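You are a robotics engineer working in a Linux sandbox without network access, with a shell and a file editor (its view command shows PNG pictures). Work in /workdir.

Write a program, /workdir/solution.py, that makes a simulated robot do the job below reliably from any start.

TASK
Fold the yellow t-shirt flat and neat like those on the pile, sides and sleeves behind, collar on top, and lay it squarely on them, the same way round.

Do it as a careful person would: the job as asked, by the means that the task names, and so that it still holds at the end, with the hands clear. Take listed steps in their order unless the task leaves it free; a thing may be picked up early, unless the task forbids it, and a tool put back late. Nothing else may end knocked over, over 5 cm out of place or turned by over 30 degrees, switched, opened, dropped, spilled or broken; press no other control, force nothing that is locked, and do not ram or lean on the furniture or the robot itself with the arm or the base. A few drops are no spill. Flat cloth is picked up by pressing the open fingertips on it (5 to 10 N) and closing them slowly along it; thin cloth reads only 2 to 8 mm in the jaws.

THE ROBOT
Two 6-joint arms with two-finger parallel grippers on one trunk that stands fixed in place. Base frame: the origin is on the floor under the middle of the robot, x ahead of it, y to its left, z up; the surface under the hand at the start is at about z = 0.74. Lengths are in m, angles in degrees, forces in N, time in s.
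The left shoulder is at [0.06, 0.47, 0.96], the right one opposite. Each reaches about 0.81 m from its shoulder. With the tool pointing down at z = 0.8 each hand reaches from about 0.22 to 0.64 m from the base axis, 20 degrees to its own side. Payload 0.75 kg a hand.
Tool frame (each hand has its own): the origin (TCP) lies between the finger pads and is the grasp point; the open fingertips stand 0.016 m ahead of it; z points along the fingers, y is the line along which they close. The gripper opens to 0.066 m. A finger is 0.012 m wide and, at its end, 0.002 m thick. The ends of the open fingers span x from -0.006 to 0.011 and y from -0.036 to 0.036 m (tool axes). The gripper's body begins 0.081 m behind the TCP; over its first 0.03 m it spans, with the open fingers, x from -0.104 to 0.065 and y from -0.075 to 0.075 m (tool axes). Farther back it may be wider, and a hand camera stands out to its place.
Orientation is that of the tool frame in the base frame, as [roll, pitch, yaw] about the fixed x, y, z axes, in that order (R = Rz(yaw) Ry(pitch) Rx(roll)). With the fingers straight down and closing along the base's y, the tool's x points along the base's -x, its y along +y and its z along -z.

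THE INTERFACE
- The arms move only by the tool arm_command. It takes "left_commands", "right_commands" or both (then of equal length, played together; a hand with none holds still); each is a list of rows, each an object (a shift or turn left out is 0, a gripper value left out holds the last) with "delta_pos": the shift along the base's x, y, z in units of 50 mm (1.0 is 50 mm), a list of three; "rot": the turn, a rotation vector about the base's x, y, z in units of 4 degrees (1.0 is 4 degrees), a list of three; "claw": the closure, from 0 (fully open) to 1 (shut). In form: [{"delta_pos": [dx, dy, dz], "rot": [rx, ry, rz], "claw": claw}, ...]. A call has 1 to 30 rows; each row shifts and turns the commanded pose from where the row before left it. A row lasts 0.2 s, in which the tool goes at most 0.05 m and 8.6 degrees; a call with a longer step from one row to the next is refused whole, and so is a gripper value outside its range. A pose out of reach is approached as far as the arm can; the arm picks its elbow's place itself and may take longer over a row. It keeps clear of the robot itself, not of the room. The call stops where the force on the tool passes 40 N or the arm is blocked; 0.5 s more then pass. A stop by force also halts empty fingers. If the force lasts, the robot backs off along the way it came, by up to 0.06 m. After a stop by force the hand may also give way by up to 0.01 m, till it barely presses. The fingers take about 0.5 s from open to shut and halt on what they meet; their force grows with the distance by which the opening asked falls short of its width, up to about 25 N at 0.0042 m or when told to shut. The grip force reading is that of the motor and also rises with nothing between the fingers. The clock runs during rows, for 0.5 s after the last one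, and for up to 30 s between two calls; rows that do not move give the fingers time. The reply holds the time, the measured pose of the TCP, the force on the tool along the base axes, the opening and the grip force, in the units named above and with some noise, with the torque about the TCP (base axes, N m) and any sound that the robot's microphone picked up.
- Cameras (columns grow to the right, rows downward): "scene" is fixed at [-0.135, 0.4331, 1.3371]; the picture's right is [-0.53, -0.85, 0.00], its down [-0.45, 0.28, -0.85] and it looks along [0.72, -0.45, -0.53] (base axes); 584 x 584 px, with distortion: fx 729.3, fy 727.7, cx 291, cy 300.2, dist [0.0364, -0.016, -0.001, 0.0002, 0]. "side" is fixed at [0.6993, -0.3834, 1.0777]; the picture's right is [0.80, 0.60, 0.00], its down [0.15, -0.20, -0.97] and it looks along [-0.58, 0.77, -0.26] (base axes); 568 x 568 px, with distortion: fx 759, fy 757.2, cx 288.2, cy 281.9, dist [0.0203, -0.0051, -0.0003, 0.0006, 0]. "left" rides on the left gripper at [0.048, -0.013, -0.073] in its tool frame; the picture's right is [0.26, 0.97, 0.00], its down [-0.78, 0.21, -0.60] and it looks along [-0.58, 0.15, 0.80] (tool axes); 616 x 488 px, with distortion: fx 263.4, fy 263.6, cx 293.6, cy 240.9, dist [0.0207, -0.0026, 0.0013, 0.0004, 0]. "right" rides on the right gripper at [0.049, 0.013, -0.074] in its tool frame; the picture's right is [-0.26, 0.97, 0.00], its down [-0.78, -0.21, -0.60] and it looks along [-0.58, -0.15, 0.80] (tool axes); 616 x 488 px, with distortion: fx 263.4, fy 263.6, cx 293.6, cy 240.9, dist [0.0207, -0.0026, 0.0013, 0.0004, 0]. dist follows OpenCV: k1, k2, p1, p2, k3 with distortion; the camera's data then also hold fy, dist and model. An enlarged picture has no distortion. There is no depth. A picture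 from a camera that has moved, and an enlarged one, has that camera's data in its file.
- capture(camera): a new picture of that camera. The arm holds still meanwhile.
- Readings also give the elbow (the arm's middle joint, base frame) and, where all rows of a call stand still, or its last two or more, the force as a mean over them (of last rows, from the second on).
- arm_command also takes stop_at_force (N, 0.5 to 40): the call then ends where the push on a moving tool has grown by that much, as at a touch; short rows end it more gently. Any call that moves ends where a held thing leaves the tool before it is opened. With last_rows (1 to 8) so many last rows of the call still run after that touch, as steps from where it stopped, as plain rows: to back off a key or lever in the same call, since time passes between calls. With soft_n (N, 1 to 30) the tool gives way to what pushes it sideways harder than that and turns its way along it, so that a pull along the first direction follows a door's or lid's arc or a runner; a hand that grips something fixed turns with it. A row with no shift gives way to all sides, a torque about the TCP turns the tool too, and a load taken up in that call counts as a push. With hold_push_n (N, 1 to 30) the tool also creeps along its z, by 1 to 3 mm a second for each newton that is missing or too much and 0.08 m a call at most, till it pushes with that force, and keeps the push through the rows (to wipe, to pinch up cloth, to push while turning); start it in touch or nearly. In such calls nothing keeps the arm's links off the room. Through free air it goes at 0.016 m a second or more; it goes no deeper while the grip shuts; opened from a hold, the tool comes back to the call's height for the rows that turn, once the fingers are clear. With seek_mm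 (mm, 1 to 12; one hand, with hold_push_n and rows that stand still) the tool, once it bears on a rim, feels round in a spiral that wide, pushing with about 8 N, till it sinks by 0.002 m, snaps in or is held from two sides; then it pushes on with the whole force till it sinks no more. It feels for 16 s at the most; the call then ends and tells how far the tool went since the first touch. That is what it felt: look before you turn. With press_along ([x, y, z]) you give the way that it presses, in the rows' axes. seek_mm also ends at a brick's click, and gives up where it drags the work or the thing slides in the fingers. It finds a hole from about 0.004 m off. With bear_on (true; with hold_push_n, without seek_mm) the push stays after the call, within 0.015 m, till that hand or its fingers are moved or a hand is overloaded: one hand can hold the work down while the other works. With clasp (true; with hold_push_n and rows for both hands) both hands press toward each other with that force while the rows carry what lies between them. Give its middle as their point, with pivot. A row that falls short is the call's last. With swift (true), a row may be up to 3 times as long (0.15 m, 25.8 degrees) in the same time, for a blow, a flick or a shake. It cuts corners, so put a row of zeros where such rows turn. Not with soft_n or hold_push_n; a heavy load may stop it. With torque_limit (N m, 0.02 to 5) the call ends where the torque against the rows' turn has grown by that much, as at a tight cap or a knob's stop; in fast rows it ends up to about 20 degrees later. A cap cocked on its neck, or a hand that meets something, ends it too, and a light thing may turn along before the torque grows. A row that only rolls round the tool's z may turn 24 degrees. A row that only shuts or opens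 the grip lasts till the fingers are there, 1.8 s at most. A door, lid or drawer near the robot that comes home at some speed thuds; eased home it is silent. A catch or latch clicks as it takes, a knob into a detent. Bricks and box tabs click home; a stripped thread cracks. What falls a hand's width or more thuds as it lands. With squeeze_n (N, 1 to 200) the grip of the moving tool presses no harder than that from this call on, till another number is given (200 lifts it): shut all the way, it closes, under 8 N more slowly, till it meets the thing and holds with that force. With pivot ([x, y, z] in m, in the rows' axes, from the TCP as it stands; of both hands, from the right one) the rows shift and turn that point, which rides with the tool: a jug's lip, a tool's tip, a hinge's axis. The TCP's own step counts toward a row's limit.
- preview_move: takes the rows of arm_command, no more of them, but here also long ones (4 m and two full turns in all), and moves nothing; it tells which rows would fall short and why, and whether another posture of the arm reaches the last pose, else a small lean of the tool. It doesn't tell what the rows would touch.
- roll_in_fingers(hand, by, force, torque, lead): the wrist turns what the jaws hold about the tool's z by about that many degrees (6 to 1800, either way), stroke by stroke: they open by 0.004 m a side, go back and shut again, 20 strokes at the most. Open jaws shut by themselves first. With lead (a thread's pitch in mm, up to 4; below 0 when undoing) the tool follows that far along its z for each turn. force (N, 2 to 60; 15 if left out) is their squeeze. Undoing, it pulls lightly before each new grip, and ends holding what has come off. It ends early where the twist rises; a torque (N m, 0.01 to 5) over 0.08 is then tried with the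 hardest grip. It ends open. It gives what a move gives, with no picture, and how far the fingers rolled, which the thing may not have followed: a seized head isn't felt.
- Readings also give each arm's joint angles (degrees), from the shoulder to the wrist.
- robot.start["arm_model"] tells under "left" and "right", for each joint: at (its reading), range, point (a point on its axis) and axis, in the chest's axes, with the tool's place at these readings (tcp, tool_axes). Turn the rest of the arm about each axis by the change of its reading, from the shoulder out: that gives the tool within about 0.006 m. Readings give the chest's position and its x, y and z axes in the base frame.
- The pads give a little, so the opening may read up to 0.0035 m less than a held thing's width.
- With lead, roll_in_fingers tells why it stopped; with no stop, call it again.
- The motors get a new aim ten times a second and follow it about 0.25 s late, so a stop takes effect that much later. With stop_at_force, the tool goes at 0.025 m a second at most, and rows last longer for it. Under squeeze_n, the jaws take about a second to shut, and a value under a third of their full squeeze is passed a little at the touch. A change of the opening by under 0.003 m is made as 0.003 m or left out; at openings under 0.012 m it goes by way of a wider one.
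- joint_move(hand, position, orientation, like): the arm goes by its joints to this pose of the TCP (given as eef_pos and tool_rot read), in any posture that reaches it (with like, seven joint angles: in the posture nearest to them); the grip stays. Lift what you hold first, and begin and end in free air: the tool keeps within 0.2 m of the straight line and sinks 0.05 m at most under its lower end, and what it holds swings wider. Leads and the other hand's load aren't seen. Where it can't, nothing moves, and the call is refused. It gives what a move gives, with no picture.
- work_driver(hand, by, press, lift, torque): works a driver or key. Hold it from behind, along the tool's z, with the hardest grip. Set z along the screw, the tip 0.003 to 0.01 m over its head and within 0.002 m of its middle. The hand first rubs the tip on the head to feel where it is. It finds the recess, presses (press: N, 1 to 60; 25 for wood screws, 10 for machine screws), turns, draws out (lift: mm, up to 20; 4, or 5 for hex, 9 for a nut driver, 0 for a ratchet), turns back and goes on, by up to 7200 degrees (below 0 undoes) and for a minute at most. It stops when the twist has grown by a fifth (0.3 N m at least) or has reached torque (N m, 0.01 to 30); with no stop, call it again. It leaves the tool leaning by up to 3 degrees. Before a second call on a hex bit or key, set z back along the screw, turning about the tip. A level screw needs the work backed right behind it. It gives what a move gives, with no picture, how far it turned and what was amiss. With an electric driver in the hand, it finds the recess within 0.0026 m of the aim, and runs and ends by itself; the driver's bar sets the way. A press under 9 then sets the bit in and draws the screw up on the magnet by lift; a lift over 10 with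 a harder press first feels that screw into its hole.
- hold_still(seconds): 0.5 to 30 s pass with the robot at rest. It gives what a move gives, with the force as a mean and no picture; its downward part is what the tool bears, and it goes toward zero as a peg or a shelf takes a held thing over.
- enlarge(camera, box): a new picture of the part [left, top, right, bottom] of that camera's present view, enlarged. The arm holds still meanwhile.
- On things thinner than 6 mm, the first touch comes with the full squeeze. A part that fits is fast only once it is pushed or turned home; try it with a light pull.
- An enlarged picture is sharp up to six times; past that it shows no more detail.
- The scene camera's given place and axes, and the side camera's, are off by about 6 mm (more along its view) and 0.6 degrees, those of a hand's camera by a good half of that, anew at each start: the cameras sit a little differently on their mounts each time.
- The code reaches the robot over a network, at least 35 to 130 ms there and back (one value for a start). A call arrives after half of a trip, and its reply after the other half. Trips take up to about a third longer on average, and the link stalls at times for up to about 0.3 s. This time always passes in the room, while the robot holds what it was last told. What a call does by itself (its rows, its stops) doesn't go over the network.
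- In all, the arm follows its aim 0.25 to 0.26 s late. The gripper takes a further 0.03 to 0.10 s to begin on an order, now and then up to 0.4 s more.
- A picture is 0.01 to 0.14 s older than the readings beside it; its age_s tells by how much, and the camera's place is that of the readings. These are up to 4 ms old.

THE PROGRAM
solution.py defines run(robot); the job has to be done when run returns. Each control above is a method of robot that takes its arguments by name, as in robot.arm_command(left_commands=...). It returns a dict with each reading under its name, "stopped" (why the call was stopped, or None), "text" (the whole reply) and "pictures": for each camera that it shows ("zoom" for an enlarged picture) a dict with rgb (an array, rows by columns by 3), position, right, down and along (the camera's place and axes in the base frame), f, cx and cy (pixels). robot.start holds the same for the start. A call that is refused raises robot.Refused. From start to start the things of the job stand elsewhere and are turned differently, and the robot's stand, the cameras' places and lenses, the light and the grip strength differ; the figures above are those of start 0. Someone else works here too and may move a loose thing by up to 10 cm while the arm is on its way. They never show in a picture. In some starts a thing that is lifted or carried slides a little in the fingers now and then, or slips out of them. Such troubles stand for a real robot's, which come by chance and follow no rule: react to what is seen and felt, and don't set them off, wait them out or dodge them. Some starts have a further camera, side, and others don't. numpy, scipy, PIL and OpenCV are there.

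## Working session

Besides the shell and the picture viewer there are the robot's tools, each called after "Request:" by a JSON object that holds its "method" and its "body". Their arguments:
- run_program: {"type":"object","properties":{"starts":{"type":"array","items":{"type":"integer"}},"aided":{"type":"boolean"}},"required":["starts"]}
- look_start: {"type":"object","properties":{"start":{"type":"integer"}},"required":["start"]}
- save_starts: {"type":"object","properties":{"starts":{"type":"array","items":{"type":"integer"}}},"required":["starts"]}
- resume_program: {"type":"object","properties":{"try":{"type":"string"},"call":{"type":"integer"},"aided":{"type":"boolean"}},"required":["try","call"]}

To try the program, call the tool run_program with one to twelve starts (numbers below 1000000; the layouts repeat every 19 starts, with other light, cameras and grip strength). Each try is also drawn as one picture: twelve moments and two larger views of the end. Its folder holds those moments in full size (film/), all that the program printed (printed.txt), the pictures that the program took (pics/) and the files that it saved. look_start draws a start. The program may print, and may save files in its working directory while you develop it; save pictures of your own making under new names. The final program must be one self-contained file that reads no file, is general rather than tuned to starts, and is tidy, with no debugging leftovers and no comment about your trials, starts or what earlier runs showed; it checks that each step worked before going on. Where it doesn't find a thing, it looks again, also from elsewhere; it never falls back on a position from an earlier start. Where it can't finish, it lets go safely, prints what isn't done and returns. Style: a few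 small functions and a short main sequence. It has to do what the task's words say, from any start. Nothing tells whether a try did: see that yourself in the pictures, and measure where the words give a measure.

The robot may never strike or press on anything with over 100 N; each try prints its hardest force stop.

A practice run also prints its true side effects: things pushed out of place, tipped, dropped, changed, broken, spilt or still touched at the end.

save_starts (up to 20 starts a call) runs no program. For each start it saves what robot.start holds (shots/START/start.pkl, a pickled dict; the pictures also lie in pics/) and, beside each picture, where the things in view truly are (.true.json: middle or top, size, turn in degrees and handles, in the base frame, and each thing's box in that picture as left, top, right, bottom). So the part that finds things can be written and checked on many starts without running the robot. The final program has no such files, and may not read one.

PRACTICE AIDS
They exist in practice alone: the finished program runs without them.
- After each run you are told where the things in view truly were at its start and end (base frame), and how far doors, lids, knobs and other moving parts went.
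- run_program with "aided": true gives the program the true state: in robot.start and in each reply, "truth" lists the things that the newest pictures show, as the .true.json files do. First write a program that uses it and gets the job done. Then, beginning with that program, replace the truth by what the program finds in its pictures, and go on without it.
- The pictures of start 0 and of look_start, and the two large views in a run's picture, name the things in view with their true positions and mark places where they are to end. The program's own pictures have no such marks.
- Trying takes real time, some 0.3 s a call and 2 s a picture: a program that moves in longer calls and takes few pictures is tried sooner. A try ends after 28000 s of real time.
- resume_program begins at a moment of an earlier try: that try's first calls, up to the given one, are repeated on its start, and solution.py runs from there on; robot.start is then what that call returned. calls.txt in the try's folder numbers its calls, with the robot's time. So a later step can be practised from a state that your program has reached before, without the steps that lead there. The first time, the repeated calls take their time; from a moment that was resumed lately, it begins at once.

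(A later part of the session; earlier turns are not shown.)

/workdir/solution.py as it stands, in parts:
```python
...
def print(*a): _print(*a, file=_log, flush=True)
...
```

View /workdir/pics/m1.png

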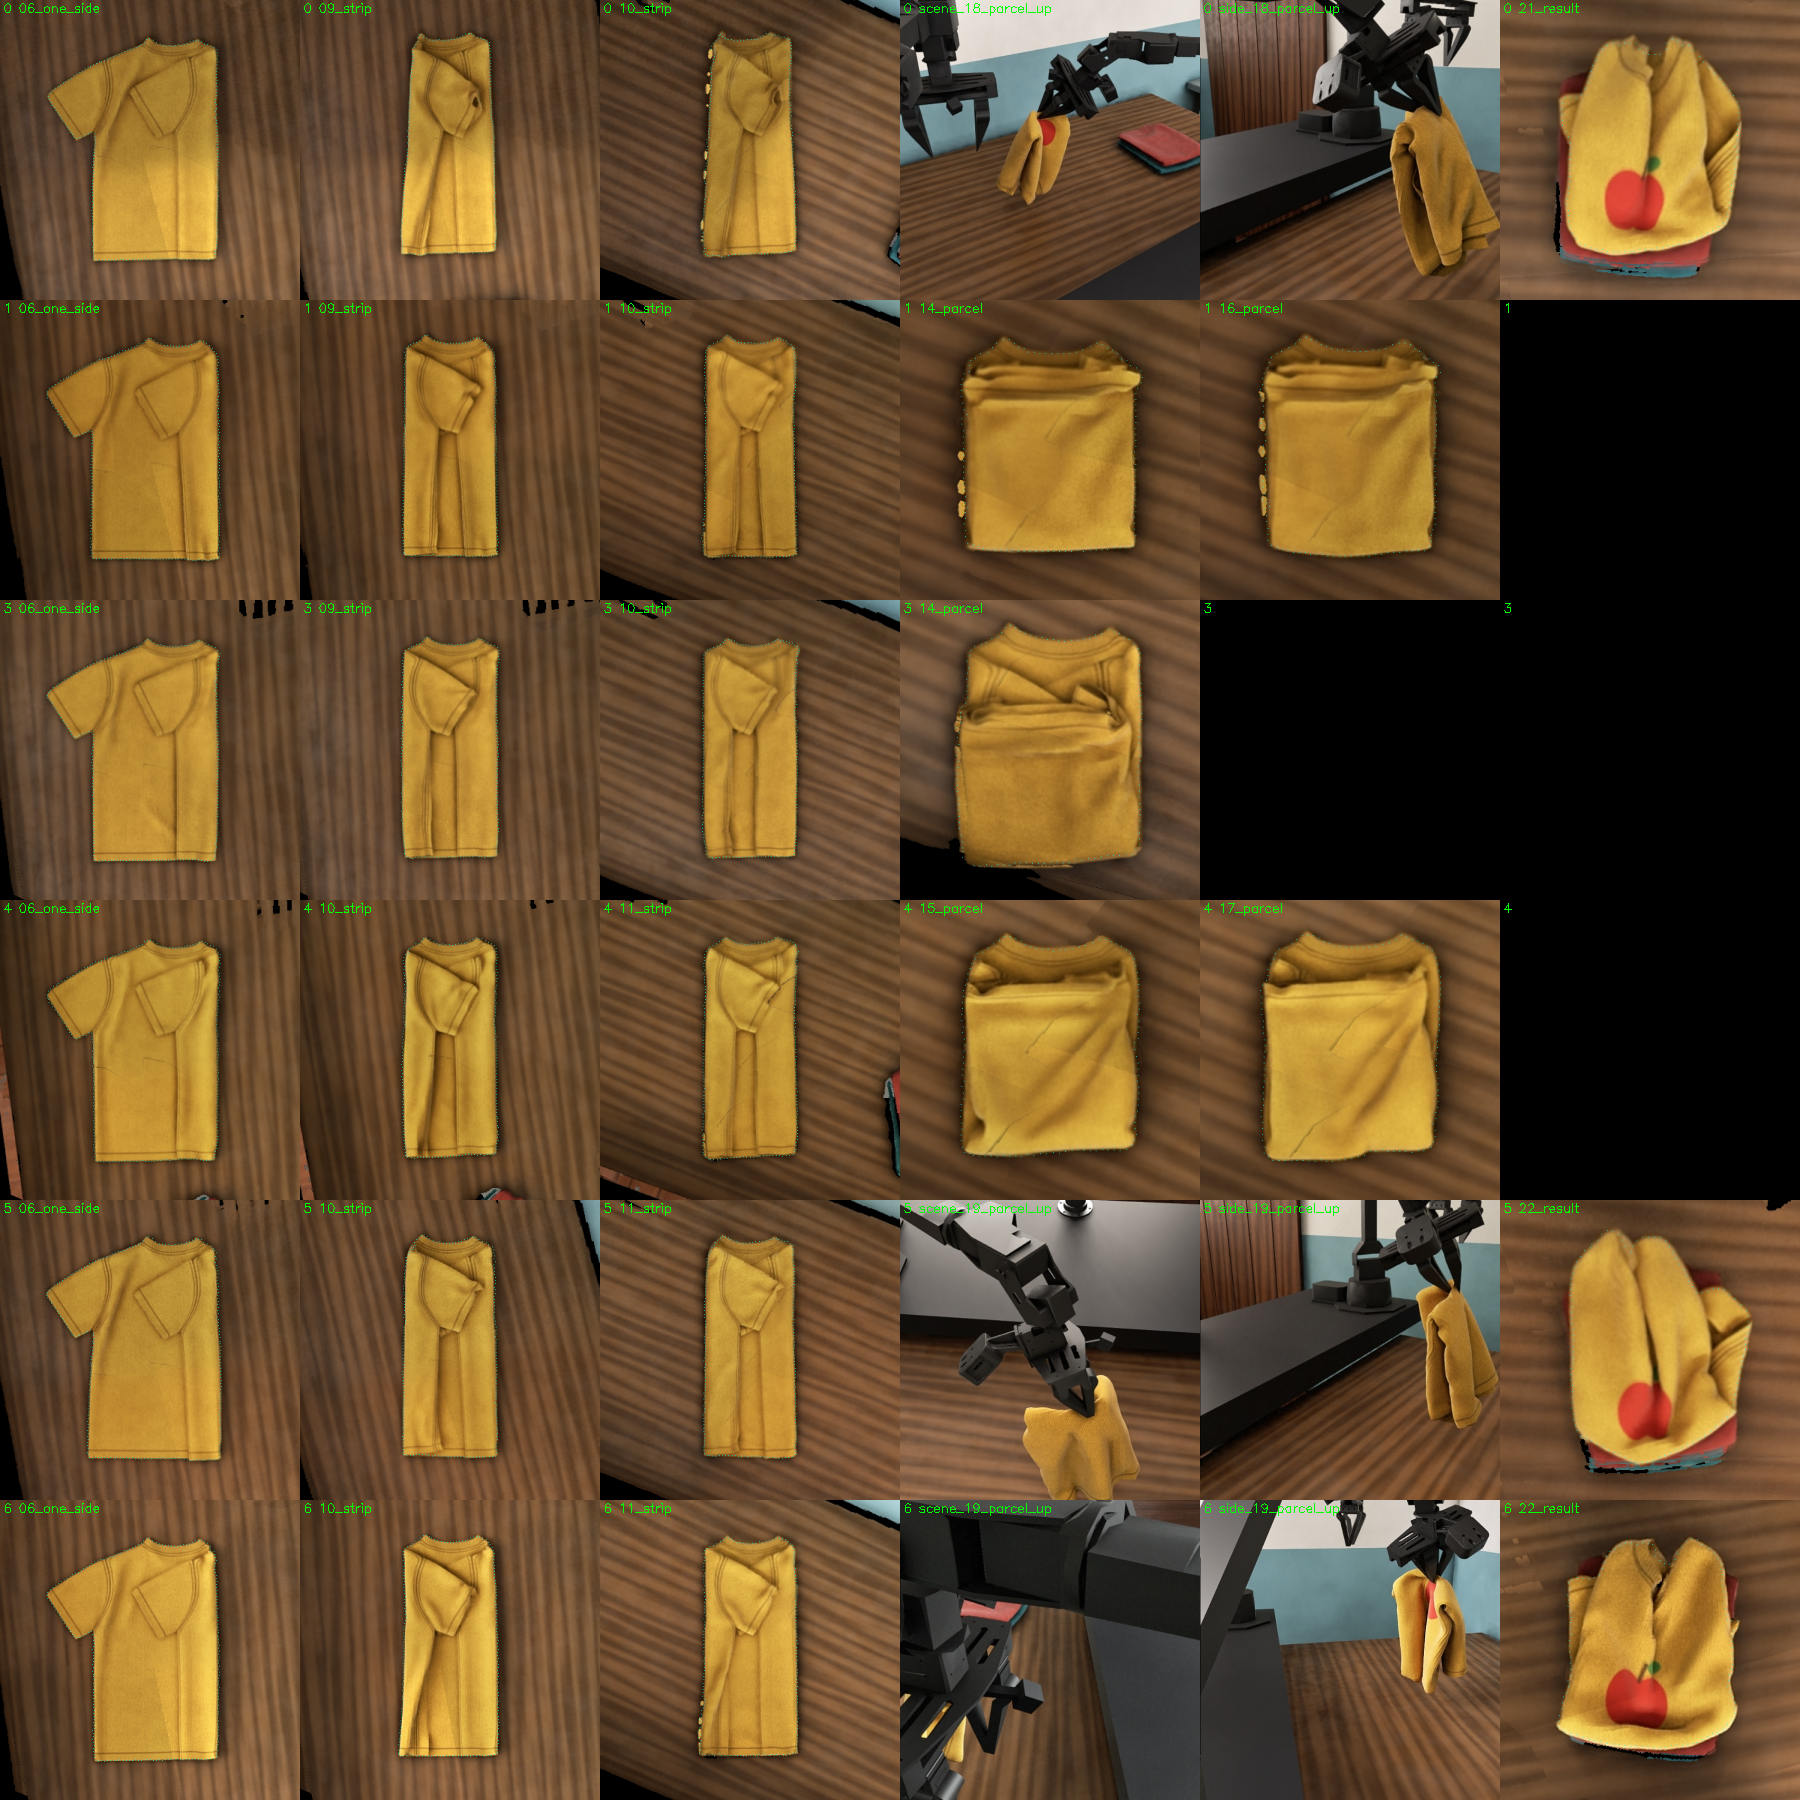

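View /workdir/pics/m.png

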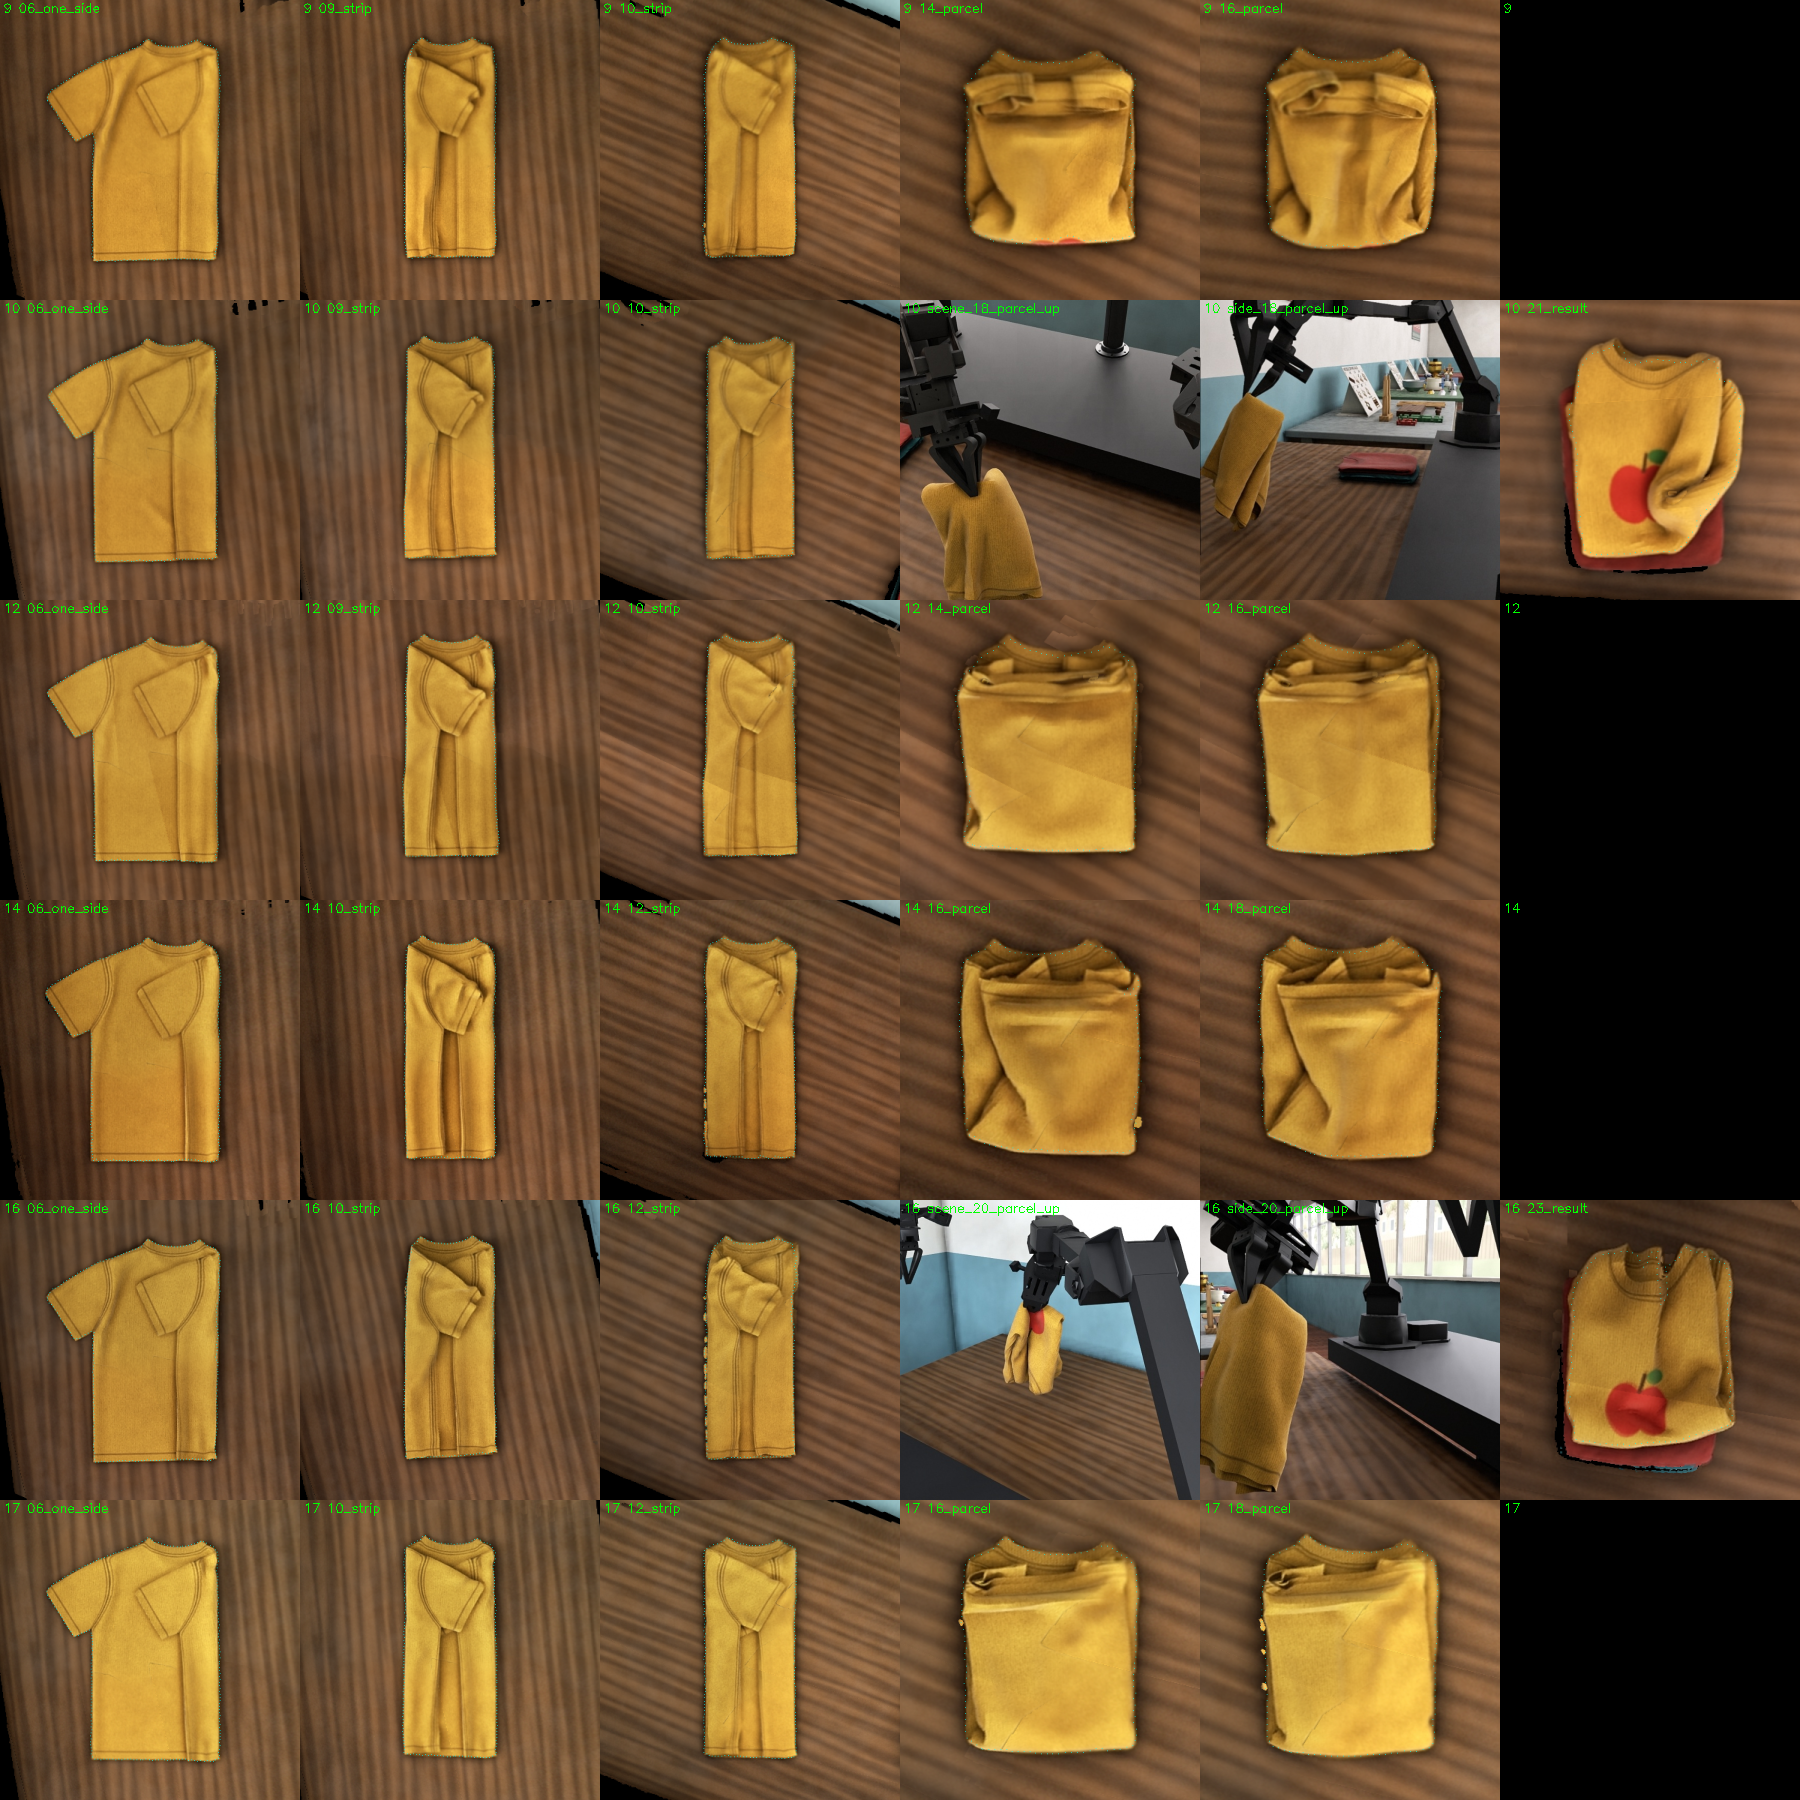

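```bash
cd /workdir && ls runs | tr '\n' ' '; ls dev; for f in dev/e1[0-9]*.py dev/e[6-9]*.py; do echo "--- $f $(wc -l < $f)"; grep -n "^def \|^#" $f | head -12; done
```

```text
002_start1 003_start9 004_start7 005_start14 005_start7 005_start9 006_start7 007_start7 008_start7 009_start7 010_start7 011_start7 012_start7 013_start7 014_start7 015_start7 016_start0 016_start11 016_start14 016_start18 016_start2 016_start4 016_start5 016_start8 017_start0 017_start11 017_start14 017_start18 017_start2 017_start4 017_start5 017_start8 019_start11 019_start13 019_start15 019_start18 019_start2 019_start7 019_start8 020_start0 020_start1 020_start10 020_start12 020_start14 020_start16 020_start17 020_start3 020_start4 020_start5 020_start6 020_start9 all.pkl
cal0.py
cal1.pkl
cal1.py
cal2.py
cal3.pkl
cal3.py
cov.py
crop.py
e1.py
e10.py
e11.py
e12.py
e2.py
e3.py
e3b.py
e4.py
e5.py
e6.py
e7.py
e8.py
e9.py
fake.py
ik.py
lib0.py
maps.py
mont.py
orth.py
seg0.py
t1.py
vis.py
--- dev/e10.py 61
1:def rect(r):
3:def run(robot):
--- dev/e11.py 59
1:def run(robot):
--- dev/e12.py 19
1:def run(robot):
--- dev/e6.py 17
1:def run(robot):
--- dev/e7.py 31
1:def run(robot):
--- dev/e8.py 22
1:def run(robot):
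--- dev/e9.py 37
1:def run(robot):
```

```bash
cd /workdir && cat dev/e9.py dev/e10.py dev/e11.py | cut -c1-220; ls runs/01[2-5]_start7 | head -60
```

```text
def run(robot):
    t0=time.time()
    b=Bot(robot); tr(b.r)
    c0,y0=np.array([0.502,0.042]),82.
    c1,y1=np.array([0.48,-0.04]),182.
    def F(s):
        c=c0+(c1-c0)*s*s; y=y0+(y1-y0)*s
        return frame(c,y),y
    def g(s,z):
        P,y=F(s); k=0.002*min(1,4*s)
        return {'left':(P(0.165+k,0,z),ori(y-180)),'right':(P(-0.12-k,0,z),ori(y-90))}
    G=g(0,0.07); b.move(claw=0.85,step=0.05,**G); b.show('above')
    reach(b,g(0,0.018)); b.show('low')
    touch(b,HANDS,3)
    z0={h:b.cmd[h][0][2]-0.74 for h in HANDS}
    b.path({h:[g(s,z0[h])[h] for s in np.linspace(0,1,25)[1:]] for h in HANDS},hold_push_n=3,press_along=DN); b.show('dragged')
    tr(b.r); resync(b)
    b.move(**{h:b.cmd[h][0]+[0,0,0.09] for h in HANDS}); b.show('up')
    oc,neck=own(b.r); hem=(oc[0]+oc[1])/2; psi=2.
    O=np.array([neck[0],neck[1]]); F=frame(O,psi)
    def f(a,h,span=0.15):
        return {'left':(F(a,span/2,h),ori(psi-90,15,psi-90)),'right':(F(a,-span/2,h),ori(psi+90,15,psi+90))}
    G=f(0.01,0.12)
    b.move(left=(G['left'][0]+[0,0.08,0],G['left'][1]),right=(G['right'][0]+[0.1,-0.08,0],G['right'][1]),claw=claw(0.045))
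    b.snap('side','scene'); tr(b.r)
    b.move(**f(0.01,0.08)); b.snap('left','right')
    reach(b,f(0.01,0.018)); b.show('low'); touch(b,HANDS,5); b.snap('left','right')
    b.send(**both(rows(1,claw=1)),hold_push_n=5,press_along=DN); b.show('pinch'); resync(b)
    via(b,f,[(0.01,0.02),(0.02,0.13)],step=0.03); b.snap('side')
    via(b,f,[(0.02,0.13),(0.0,0.27)],step=0.03); b.show('top'); b.snap('side','scene','left','right'); tr(b.r)
    oc,neck=own(b.r); E=((oc[0]+oc[1])/2)[0]-O[0]+0.005; print('E',E)
    via(b,f,[(0.0,0.27),(E-0.19,0.215),(E-0.08,0.15)],step=0.03); b.show('mid'); b.snap('side','scene'); tr(b.r)
    via(b,f,[(E-0.08,0.15),(E-0.02,0.08),(E,0.04)],step=0.025); b.show('end'); b.snap('side','scene'); tr(b.r)
    b.send(**both(rows(1,claw=claw(0.025)))); b.show('open')
    via(b,f,[(E,0.04,0.15),(E+0.02,0.08,0.15),(E,0.15,0.26)])
    look(b,'scene','side','left','right'); print('MARK',b.r['t'],b.r['truth'])
    print('wall',time.time()-t0)
def rect(r):
    s=[t for t in r['truth'] if 'yellow' in t['name']][0]; print('  RECT',s['corners'],s['top_z'],s['centre']); return np.array(s['corners'])
def run(robot):
    t0=time.time()
    b=Bot(robot); tr(b.r)
    c0,y0=np.array([0.502,0.042]),82.
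    c1,y1=np.array([0.48,-0.04]),182.
    def F(s):
        c=c0+(c1-c0)*s*s; y=y0+(y1-y0)*s
        return frame(c,y),y
    def g(s,z):
        P,y=F(s); k=0.002*min(1,4*s)
        return {'left':(P(0.165+k,0,z),ori(y-180)),'right':(P(-0.12-k,0,z),ori(y-90))}
    G=g(0,0.07); b.move(claw=0.85,step=0.05,**G); b.show('above')
    reach(b,g(0,0.018)); b.show('low')
    touch(b,HANDS,3)
    z0={h:b.cmd[h][0][2]-0.74 for h in HANDS}
    b.path({h:[g(s,z0[h])[h] for s in np.linspace(0,1,25)[1:]] for h in HANDS},hold_push_n=3,press_along=DN); b.show('dragged')
    tr(b.r); resync(b)
    b.move(**{h:b.cmd[h][0]+[0,0,0.09] for h in HANDS}); b.show('up')
    oc,neck=own(b.r); hem=(oc[0]+oc[1])/2; psi=-1.
    O=np.array([neck[0],neck[1]]); F=frame(O,psi)
    def f(a,h,span=0.155):
        return {'left':(F(a,span/2,h),ori(psi-90,27,psi-90)),'right':(F(a,-span/2,h),ori(psi+90,27,psi+90))}
    G=f(0.01,0.08,0.2)
    b.move(left=G['left'],right=(G['right'][0]+[0.1,-0.03,0],G['right'][1]),claw=claw(0.04))
    b.move(**f(0.012,0.06))
    reach(b,f(0.012,0.018)); b.show('low'); touch(b,HANDS,5); b.snap('left','right')
    b.send(**both(rows(1,claw=1)),hold_push_n=5,press_along=DN); b.show('pinch'); resync(b)
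    S=0.165
    via(b,f,[(0.012,0.02,0.155),(0.02,0.13,S),(0.0,0.27,S)],step=0.04); b.show('top'); b.snap('side'); tr(b.r)
    oc,neck=own(b.r); E=((oc[0]+oc[1])/2)[0]-O[0]+0.02; print('E',E)
    via(b,f,[(0.0,0.27,S),(E-0.215,0.245,S),(E-0.185,0.17,S)],step=0.03); b.snap('side'); tr(b.r)
    via(b,f,[(E-0.185,0.17,S),(E-0.12,0.105,S)],step=0.03); b.show('mid'); b.snap('side'); tr(b.r)
    via(b,f,[(E-0.12,0.105,S),(E-0.02,0.06,S),(E+0.005,0.045,S)],step=0.025); b.show('end'); b.snap('side'); tr(b.r)
    via(b,f,[(E+0.005,0.045,S),(E+0.011,0.045,S)],step=0.002,claw=claw(0.025)); b.show('open')
    via(b,f,[(E+0.011,0.045,S),(E+0.03,0.08,S),(E,0.15,0.26)])
    b.move(claw=0.85,left=([0.36,0.25,1.0],ori(-30)),right=([0.36,-0.08,1.05],ori(10,-15,20)))
    b.snap('scene','side','right'); tr(b.r); C=rect(b.r); print('MARK',b.r['t'])
    c=C.mean(0); x0=C[:,0].min()
    for v in (0.07,0.0,-0.07):
        for z in (0.075,0.008,0.075):
            b.move(right=([x0+0.022,c[1]+v,0.74+z],ori(90)),step=0.05)
            if z<0.02: b.show('pat',['right'])
    b.move(right=([0.36,-0.08,1.05],ori(10,-15,20)),claw=claw(0.06))
    b.snap('scene','side'); C=rect(b.r)
    c=C.mean(0); yr=np.sort(C[:,1])[:2].mean()
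    def f(x,y,h,psi,tilt): return {'right':(np.array([x,y,0.74+h]),ori(psi,tilt,psi+90))}
    x,y=c[0],yr+0.012
    b.move(**f(x,y-0.01,0.09,0,30))
    reach(b,f(x,y,0.035,0,30)); b.show('over',['right']); touch(b,['right'],3); b.snap('right','side')
    b.send(right_commands=rows(1,claw=1),hold_push_n=3,press_along=DN); b.show('pinch',['right']); b.snap('right','side')
    p=b.pos('right'); b.cmd['right']=(np.r_[b.cmd['right'][0][:2],p[2]-0.006],b.cmd['right'][1])
    via(b,f,[(x,y,p[2]-0.746,0,30),(x-0.02,y-0.02,0.07,0,45),(0.385,-0.20,0.105,3,55)],step=0.02); b.show('lift',['right']); b.snap('side','scene'); tr(b.r)
    via(b,f,[(0.385,-0.20,0.105,3,55),(0.36,-0.30,0.09,5,55)],step=0.02); b.show('mid',['right']); b.snap('side','scene'); tr(b.r)
    via(b,f,[(0.36,-0.30,0.09,5,55),(0.366,-0.405,0.07,5,50)],step=0.02); b.show('end',['right']); b.snap('side','scene'); tr(b.r)
    via(b,f,[(0.366,-0.405,0.07,5,50),(0.366,-0.411,0.07,5,50)],step=0.002,claw=claw(0.035))
    via(b,f,[(0.366,-0.411,0.07,5,50),(0.37,-0.455,0.085,5,50),(0.37,-0.47,0.17,5,30)],step=0.02)
    b.move(claw=0,right=([0.33,-0.33,1.05],ori(10,-15,0)))
    b.snap('side','scene','right'); print(b.r['truth'])
    print('wall',time.time()-t0)
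def run(robot):
    t0=time.time()
    b=Bot(robot); tr(b.r)
    c0,y0=np.array([0.502,0.042]),82.
    c1,y1=np.array([0.49,0.07]),20.
    def F(s):
        c=c0+(c1-c0)*s; y=y0+(y1-y0)*s
        return frame(c,y),y
    def g(s,z):
        P,y=F(s); k=0.002*min(1,4*s)
        return {'left':(P(0.155+k,0,z),ori(y-60)),'right':(P(-0.15-k,0,z),ori(y-60))}
    G=g(0,0.07); b.move(claw=0.85,step=0.05,**G); b.show('above')
    reach(b,g(0,0.018),n=1); b.show('low')
    touch(b,HANDS,3)
    z0={h:b.cmd[h][0][2]-0.74 for h in HANDS}
    b.path({h:[g(s,z0[h])[h] for s in np.linspace(0,1,15)[1:]] for h in HANDS},hold_push_n=3,press_along=DN); b.show('dragged')
    tr(b.r); resync(b)
    b.move(**{h:b.cmd[h][0]+[0,0,0.09] for h in HANDS}); b.show('up')
    oc,neck=own(b.r); psi=20.; d=np.array([np.cos(np.radians(psi)),np.sin(np.radians(psi))]); n=np.array([-d[1],d[0]])
    hem=(oc[0]+oc[1])[:2]/2+0.019*n*0; print('hem',hem,'neck',neck)
    O=hem-0.02*n; F=frame(O,psi)
    def f(a,h,span=0.15):
        return {'left':(F(a,span/2,h),ori(psi-90,25,psi-90)),'right':(F(a,-span/2,h),ori(psi+90,25,psi+90))}
    G=f(0.01,0.08,0.2)
    b.move(left=(G['left'][0]+[0.1,0.05,0],G['left'][1]),right=G['right'],claw=claw(0.036),step=0.05)
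    b.move(**f(0.008,0.06)); b.snap('left','right')
    reach(b,f(0.008,0.018),n=1); b.show('low'); touch(b,HANDS,5)
    b.send(**both(rows(1,claw=1)),hold_push_n=5,press_along=DN); b.show('pinch'); resync(b)
    S=0.152
    via(b,f,[(0.008,0.02,0.15),(0.02,0.13,S),(0.01,0.27,S)],step=0.04); b.show('top'); b.snap('side'); tr(b.r)
    oc,neck=own(b.r); E=(neck[:2]-O)@d-0.025; print('E',E)
    via(b,f,[(0.01,0.27,S),(E-0.20,0.23,S),(E-0.13,0.20,S),(E-0.07,0.155,S)],step=0.03); b.show('mid'); b.snap('side'); tr(b.r)
    via(b,f,[(E-0.07,0.155,S),(E-0.015,0.085,S),(E+0.005,0.045,S)],step=0.025); b.show('end'); b.snap('side'); tr(b.r)
    via(b,f,[(E+0.005,0.045,S),(E+0.011,0.045,S)],step=0.002,claw=claw(0.025)); b.show('open')
    via(b,f,[(E+0.011,0.045,S),(E+0.03,0.08,S),(E,0.15,0.26)],step=0.04)
    C=rect(b.r); a0=np.sort((C[:,:2]-O)@d)[:2].mean(); v0=((C[:,:2]-O)@n).mean(); print('fold at',a0,v0)
    b.move(claw=0,step=0.05,left=([0.36,0.28,1.0],ori(-30)),right=(F(a0+0.015,v0-0.045,0.09),ori(psi)))
    b.snap('scene','side'); tr(b.r)
    b.path({'right':[(F(a0+0.015,v0+v,z),ori(psi)) for v in (-0.048,-0.02,0.015,0.048) for z in (0.062,0.025,0.015,0.015,0.05,0.075)]}); b.show('pat',['right'])
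    b.move(right=(F(a0-0.01,v0,0.10),ori(psi-90,15,psi)),claw=claw(0.05))
    b.snap('scene','side'); C=rect(b.r); a0=np.sort((C[:,:2]-O)@d)[:2].mean(); print('MARK',b.r['t'])
    p=F(a0+0.014,v0)
    def f(x,y,h,psi,tilt): return {'right':(np.array([x,y,0.74+h]),ori(psi-90,tilt,psi))}
    x,y=p[:2]
    reach(b,f(x,y,0.026,psi,15),n=1); b.show('over',['right']); touch(b,['right'],4)
    b.send(right_commands=rows(1,claw=1),hold_push_n=4,press_along=DN); b.show('pinch',['right']); b.snap('side')
    z=b.pos('right')[2]; b.cmd['right']=(np.r_[b.cmd['right'][0][:2],z-0.006],b.cmd['right'][1])
    q=F(a0+0.10,v0)
    via(b,f,[(x,y,z-0.746,psi,15),(x+0.03,y+0.01,0.13,psi,10)],step=0.03); b.snap('side')
    via(b,f,[(x+0.03,y+0.01,0.13,psi,10),(q[0],q[1],0.30,psi,0)],step=0.03); b.show('hang',['right']); b.snap('side','scene','left'); tr(b.r)
    P=frame((0.358,-0.32),5); 
    def K(a,h,t=0): return (*P(a,0)[:2],h+0.042,185,t)
    via(b,f,[(q[0],q[1],0.30,psi,0),K(0.125,0.245)],step=0.04); b.show('above',['right']); b.snap('side','scene'); tr(b.r)
    via(b,f,[K(0.125,0.245),K(0.09,0.205),K(0.0,0.125,0)],step=0.025); b.snap('side','scene'); tr(b.r)
    via(b,f,[K(0.0,0.125,0),K(-0.085,0.05,0),K(-0.105,0.03,0)],step=0.025); b.show('end',['right']); b.snap('side','scene'); tr(b.r)
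    via(b,f,[K(-0.105,0.03,0),K(-0.11,0.03,0)],step=0.002,claw=claw(0.035))
    via(b,f,[K(-0.11,0.03,0),K(-0.13,0.07,0),K(-0.10,0.16,0)],step=0.02)
    b.snap('side','scene','right'); print(b.r['truth'])
    print('wall',time.time()-t0)
runs/012_start7:
calls.txt
film
film.png
pics
printed.txt
solution.py

runs/013_start7:
calls.txt
film
film.png
pics
printed.txt
solution.py

runs/014_start7:
calls.txt
film
film.png
pics
printed.txt
solution.py

runs/015_start7:
calls.txt
film
film.png
pics
printed.txt
solution.py
```

```bash
cd /workdir && python - <<'E'
import cv2,glob,numpy as np
rows=[]
for r in ('013','014'):
    fs=sorted(glob.glob(f'runs/{r}_start7/pics/*side.png'))
    print(r,len(fs))
    fs=fs[-7:] if r=='013' else fs[-7:]
    rows.append(np.hstack([cv2.resize(cv2.imread(f),(270,270),interpolation=cv2.INTER_AREA) for f in fs]))
    fs=sorted(glob.glob(f'runs/{r}_start7/pics/*scene.png'))[-6:]+sorted(glob.glob(f'runs/{r}_start7/pics/*right.png'))[-1:]
    rows.append(np.hstack([cv2.resize(cv2.imread(f),(270,270),interpolation=cv2.INTER_AREA) for f in fs]))
cv2.imwrite('pics/m.png',np.vstack(rows))
E
for r in 012 013 014 015; do echo $r; grep -c . runs/${r}_start7/solution.py; tail -3 runs/${r}_start7/printed.txt | cut -c1-900; done
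```

```text
013 6
014 12
012
134
  TRUTH [[0.679, 0.003, 0.758], [0.666, -0.072, 0.758], [0.389, 0.068, 0.764], [0.354, -0.036, 0.745]] [0.285, 0.03, 0.742] 0.773 0.49
MARK 92.6
wall 154.2395453453064
013
157
  TRUTH [[0.506, -0.038, 0.747], [0.513, -0.1, 0.75], [0.462, -0.018, 0.749], [0.487, -0.089, 0.755]] [0.545, -0.028, 0.742] 0.78 0.28
MARK 118.8 [{'name': 'yellow t-shirt', 'centre': [0.433, -0.043, 0.753], 'corners': [[0.344, -0.145, 0.749], [0.549, -0.104, 0.765], [0.536, 0.055, 0.741], [0.333, 0.04, 0.746]], 'top_z': 0.78, 'own_corners': [[0.506, -0.038, 0.747], [0.513, -0.1, 0.75], [0.462, -0.018, 0.749], [0.487, -0.089, 0.755]], 'lies_open': 0.28, 'neck': [0.545, -0.028, 0.742]}, {'name': 'folded red t-shirt', 'centre': [0.358, -0.32, 0.771], 'size': [0.189, 0.229, 0.021], 'yaw': -85.0, 'tilt': 0, 'foot_top_z': [0.761, 0.782]}, {'name': 'folded teal t-shirt', 'centre': [0.358, -0.315, 0.75], 'size': [0.189, 0.229, 0.021], 'yaw': -88.0, 'tilt': 0, 'foot_top_z': [0.738, 0.762]}]
wall 224.63390231132507
014
181
  TRUTH [[0.444, -0.288, 0.792], [0.424, -0.334, 0.784], [0.323, -0.346, 0.8], [0.37, -0.345, 0.792]] [0.439, -0.304, 0.792] 0.835 0.24
[{'name': 'yellow t-shirt', 'centre': [0.349, -0.31, 0.797], 'corners': [[0.273, -0.371, 0.813], [0.431, -0.405, 0.782], [0.447, -0.212, 0.772], [0.285, -0.215, 0.776]], 'top_z': 0.834, 'own_corners': [[0.444, -0.287, 0.791], [0.424, -0.334, 0.783], [0.321, -0.343, 0.801], [0.37, -0.345, 0.791]], 'lies_open': 0.24, 'neck': [0.44, -0.302, 0.791]}, {'name': 'folded red t-shirt', 'centre': [0.358, -0.335, 0.771], 'size': [0.189, 0.229, 0.021], 'yaw': -84.0, 'tilt': 0, 'foot_top_z': [0.761, 0.782]}, {'name': 'folded teal t-shirt', 'centre': [0.358, -0.318, 0.75], 'size': [0.189, 0.229, 0.021], 'yaw': -87.0, 'tilt': 0, 'foot_top_z':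 [0.738, 0.762]}]
wall 598.5798854827881
015
181
  TRUTH [[0.408, -0.288, 0.795], [0.409, -0.398, 0.783], [0.32, -0.279, 0.795], [0.367, -0.389, 0.806]] [0.428, -0.336, 0.783] 0.84 0.24
[{'name': 'yellow t-shirt', 'centre': [0.32, -0.327, 0.794], 'corners': [[0.246, -0.425, 0.805], [0.43, -0.407, 0.795], [0.432, -0.248, 0.786], [0.223, -0.235, 0.796]], 'top_z': 0.822, 'own_corners': [[0.409, -0.285, 0.791], [0.409, -0.398, 0.783], [0.321, -0.278, 0.794], [0.368, -0.39, 0.805]], 'lies_open': 0.29, 'neck': [0.428, -0.336, 0.783]}, {'name': 'folded red t-shirt', 'centre': [0.358, -0.32, 0.771], 'size': [0.189, 0.229, 0.021], 'yaw': -85.0, 'tilt': 0, 'foot_top_z': [0.761, 0.782]}, {'name': 'folded teal t-shirt', 'centre': [0.358, -0.315, 0.75], 'size': [0.189, 0.229, 0.021], 'yaw': -88.0, 'tilt': 0, 'foot_top_z': [0.738, 0.762]}]
wall 716.3819537162781Traceback (most recent call last):
  File "<stdin>", line 10, in <module>
    return _nx.concatenate(arrs, 0, dtype=dtype, casting=casting)
           ~~~~~~~~~~~~~~~^^^^^^^^^^^^^^^^^^^^^^^^^^^^^^^^^^^^^^^
ValueError: all the input array dimensions except for the concatenation axis must match exactly, but along dimension 1, the array at index 0 has size 1620 and the array at index 2 has size 1890
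```

View /workdir/pics/m.png

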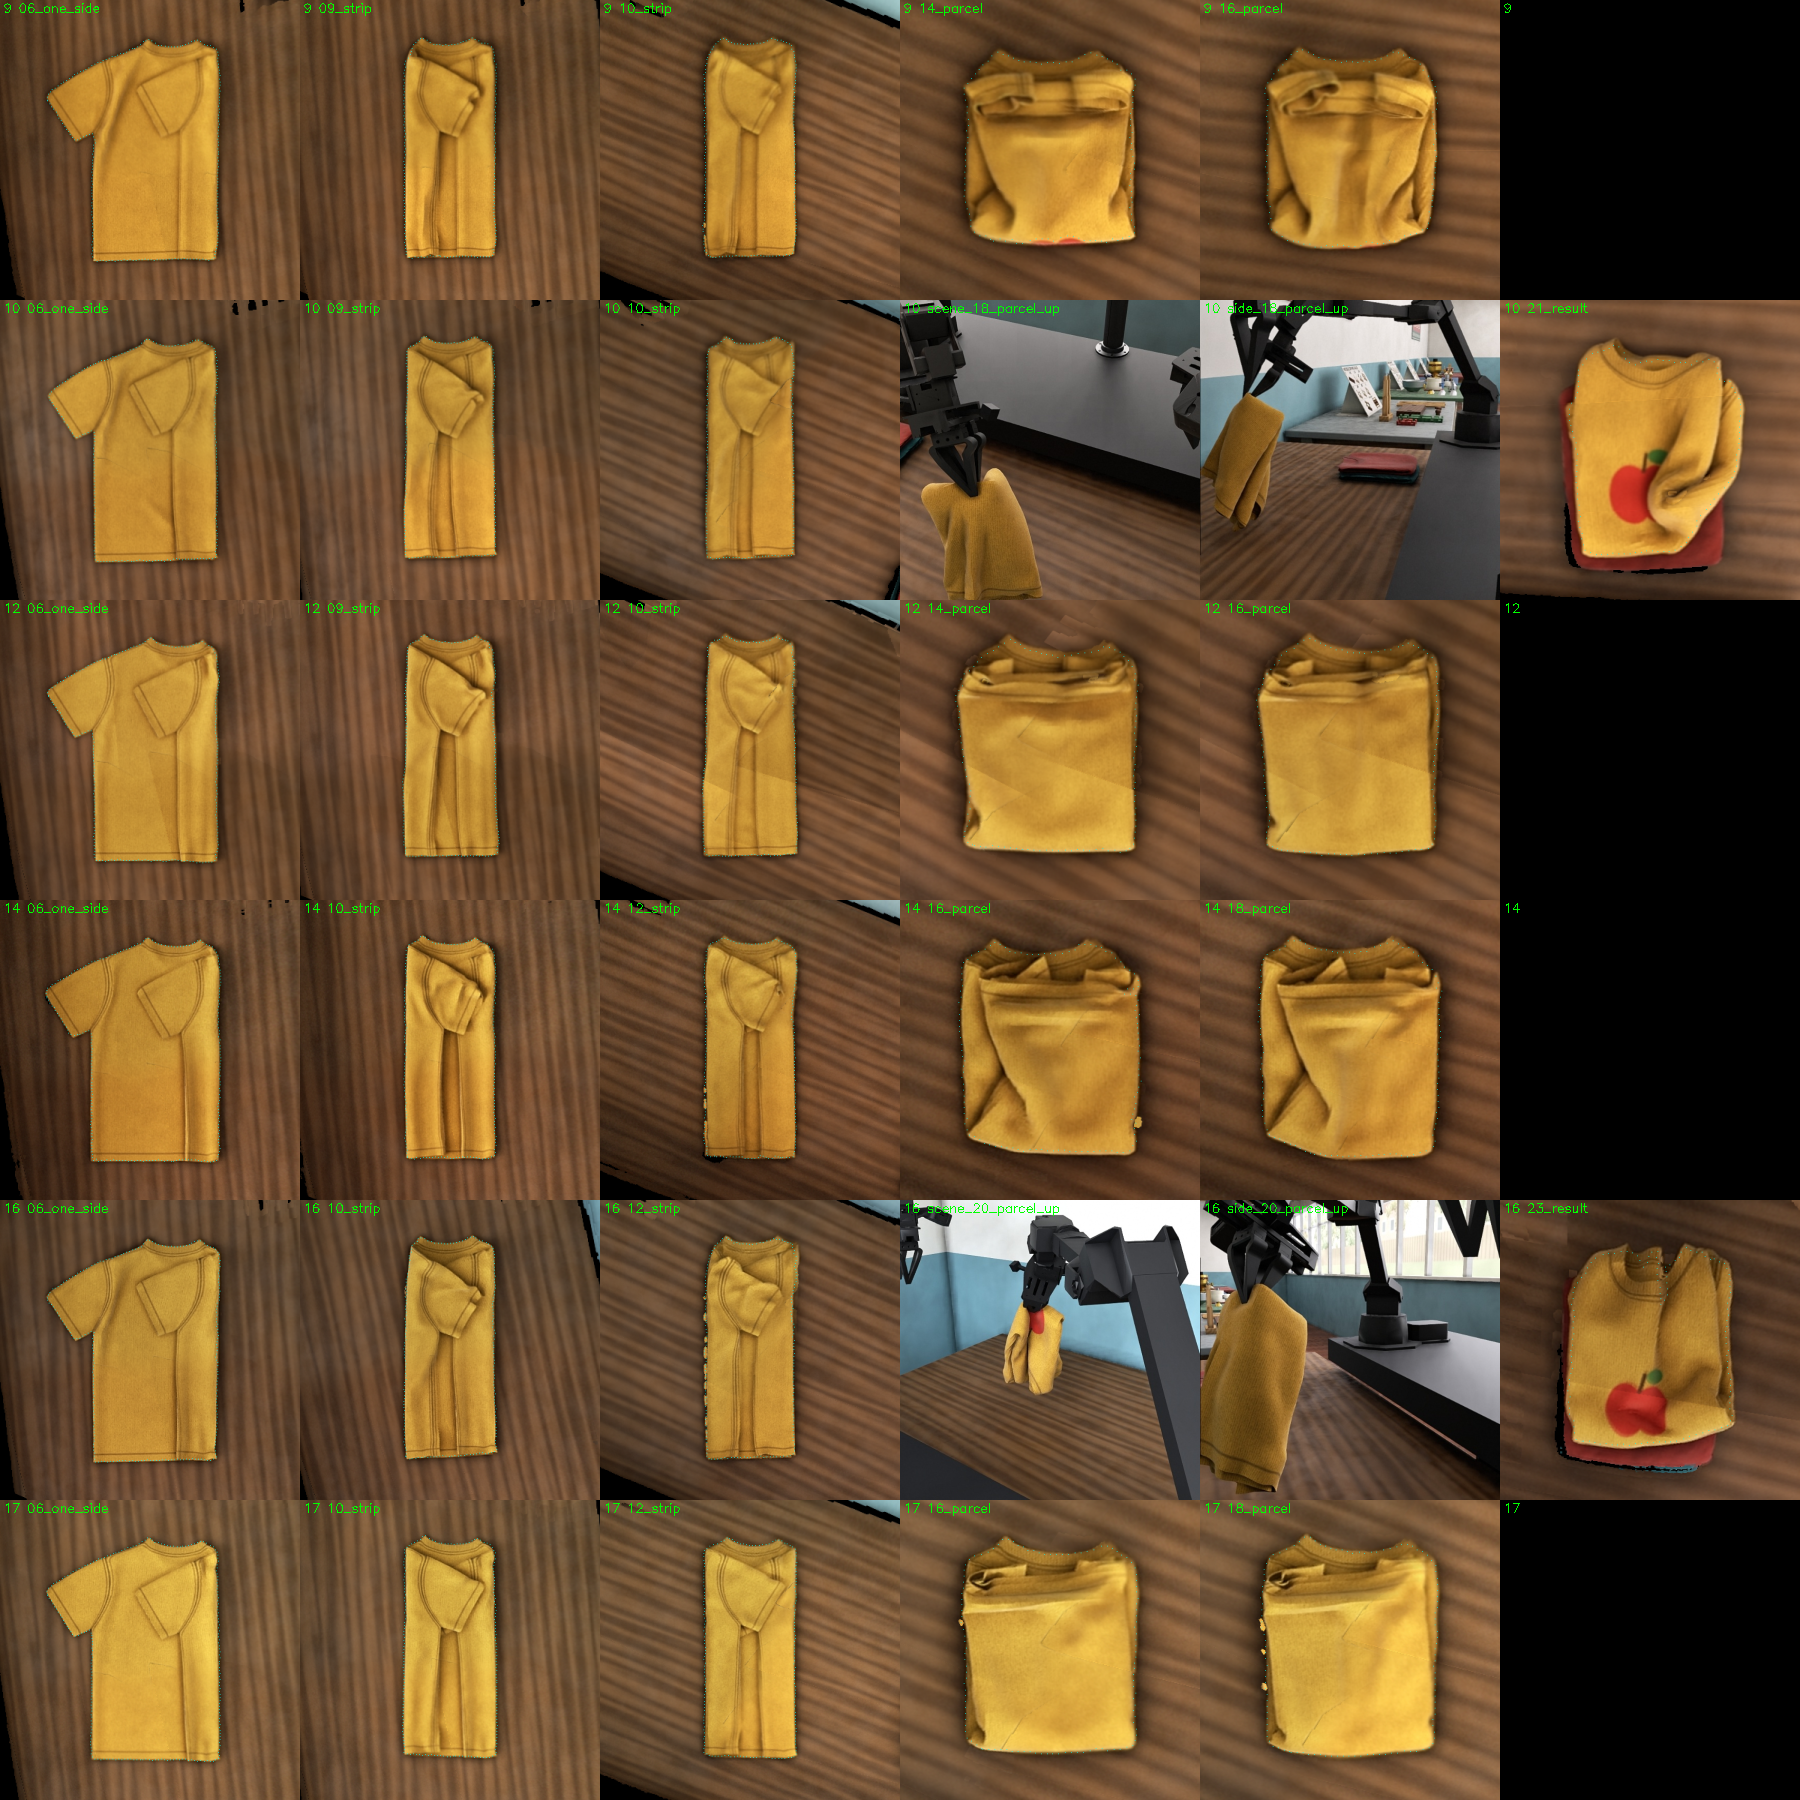

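```bash
cd /workdir && python - <<'E'
import cv2,glob,numpy as np
rows=[]
for r in ('014','015'):
    fs=sorted(glob.glob(f'runs/{r}_start7/pics/*side.png'))[-6:]+sorted(glob.glob(f'runs/{r}_start7/pics/*right.png'))[-1:]
    rows.append(np.hstack([cv2.resize(cv2.imread(f),(250,250),interpolation=cv2.INTER_AREA) for f in fs]))
cv2.imwrite('pics/m2.png',np.vstack(rows))
E
```

```text
(no output)
```

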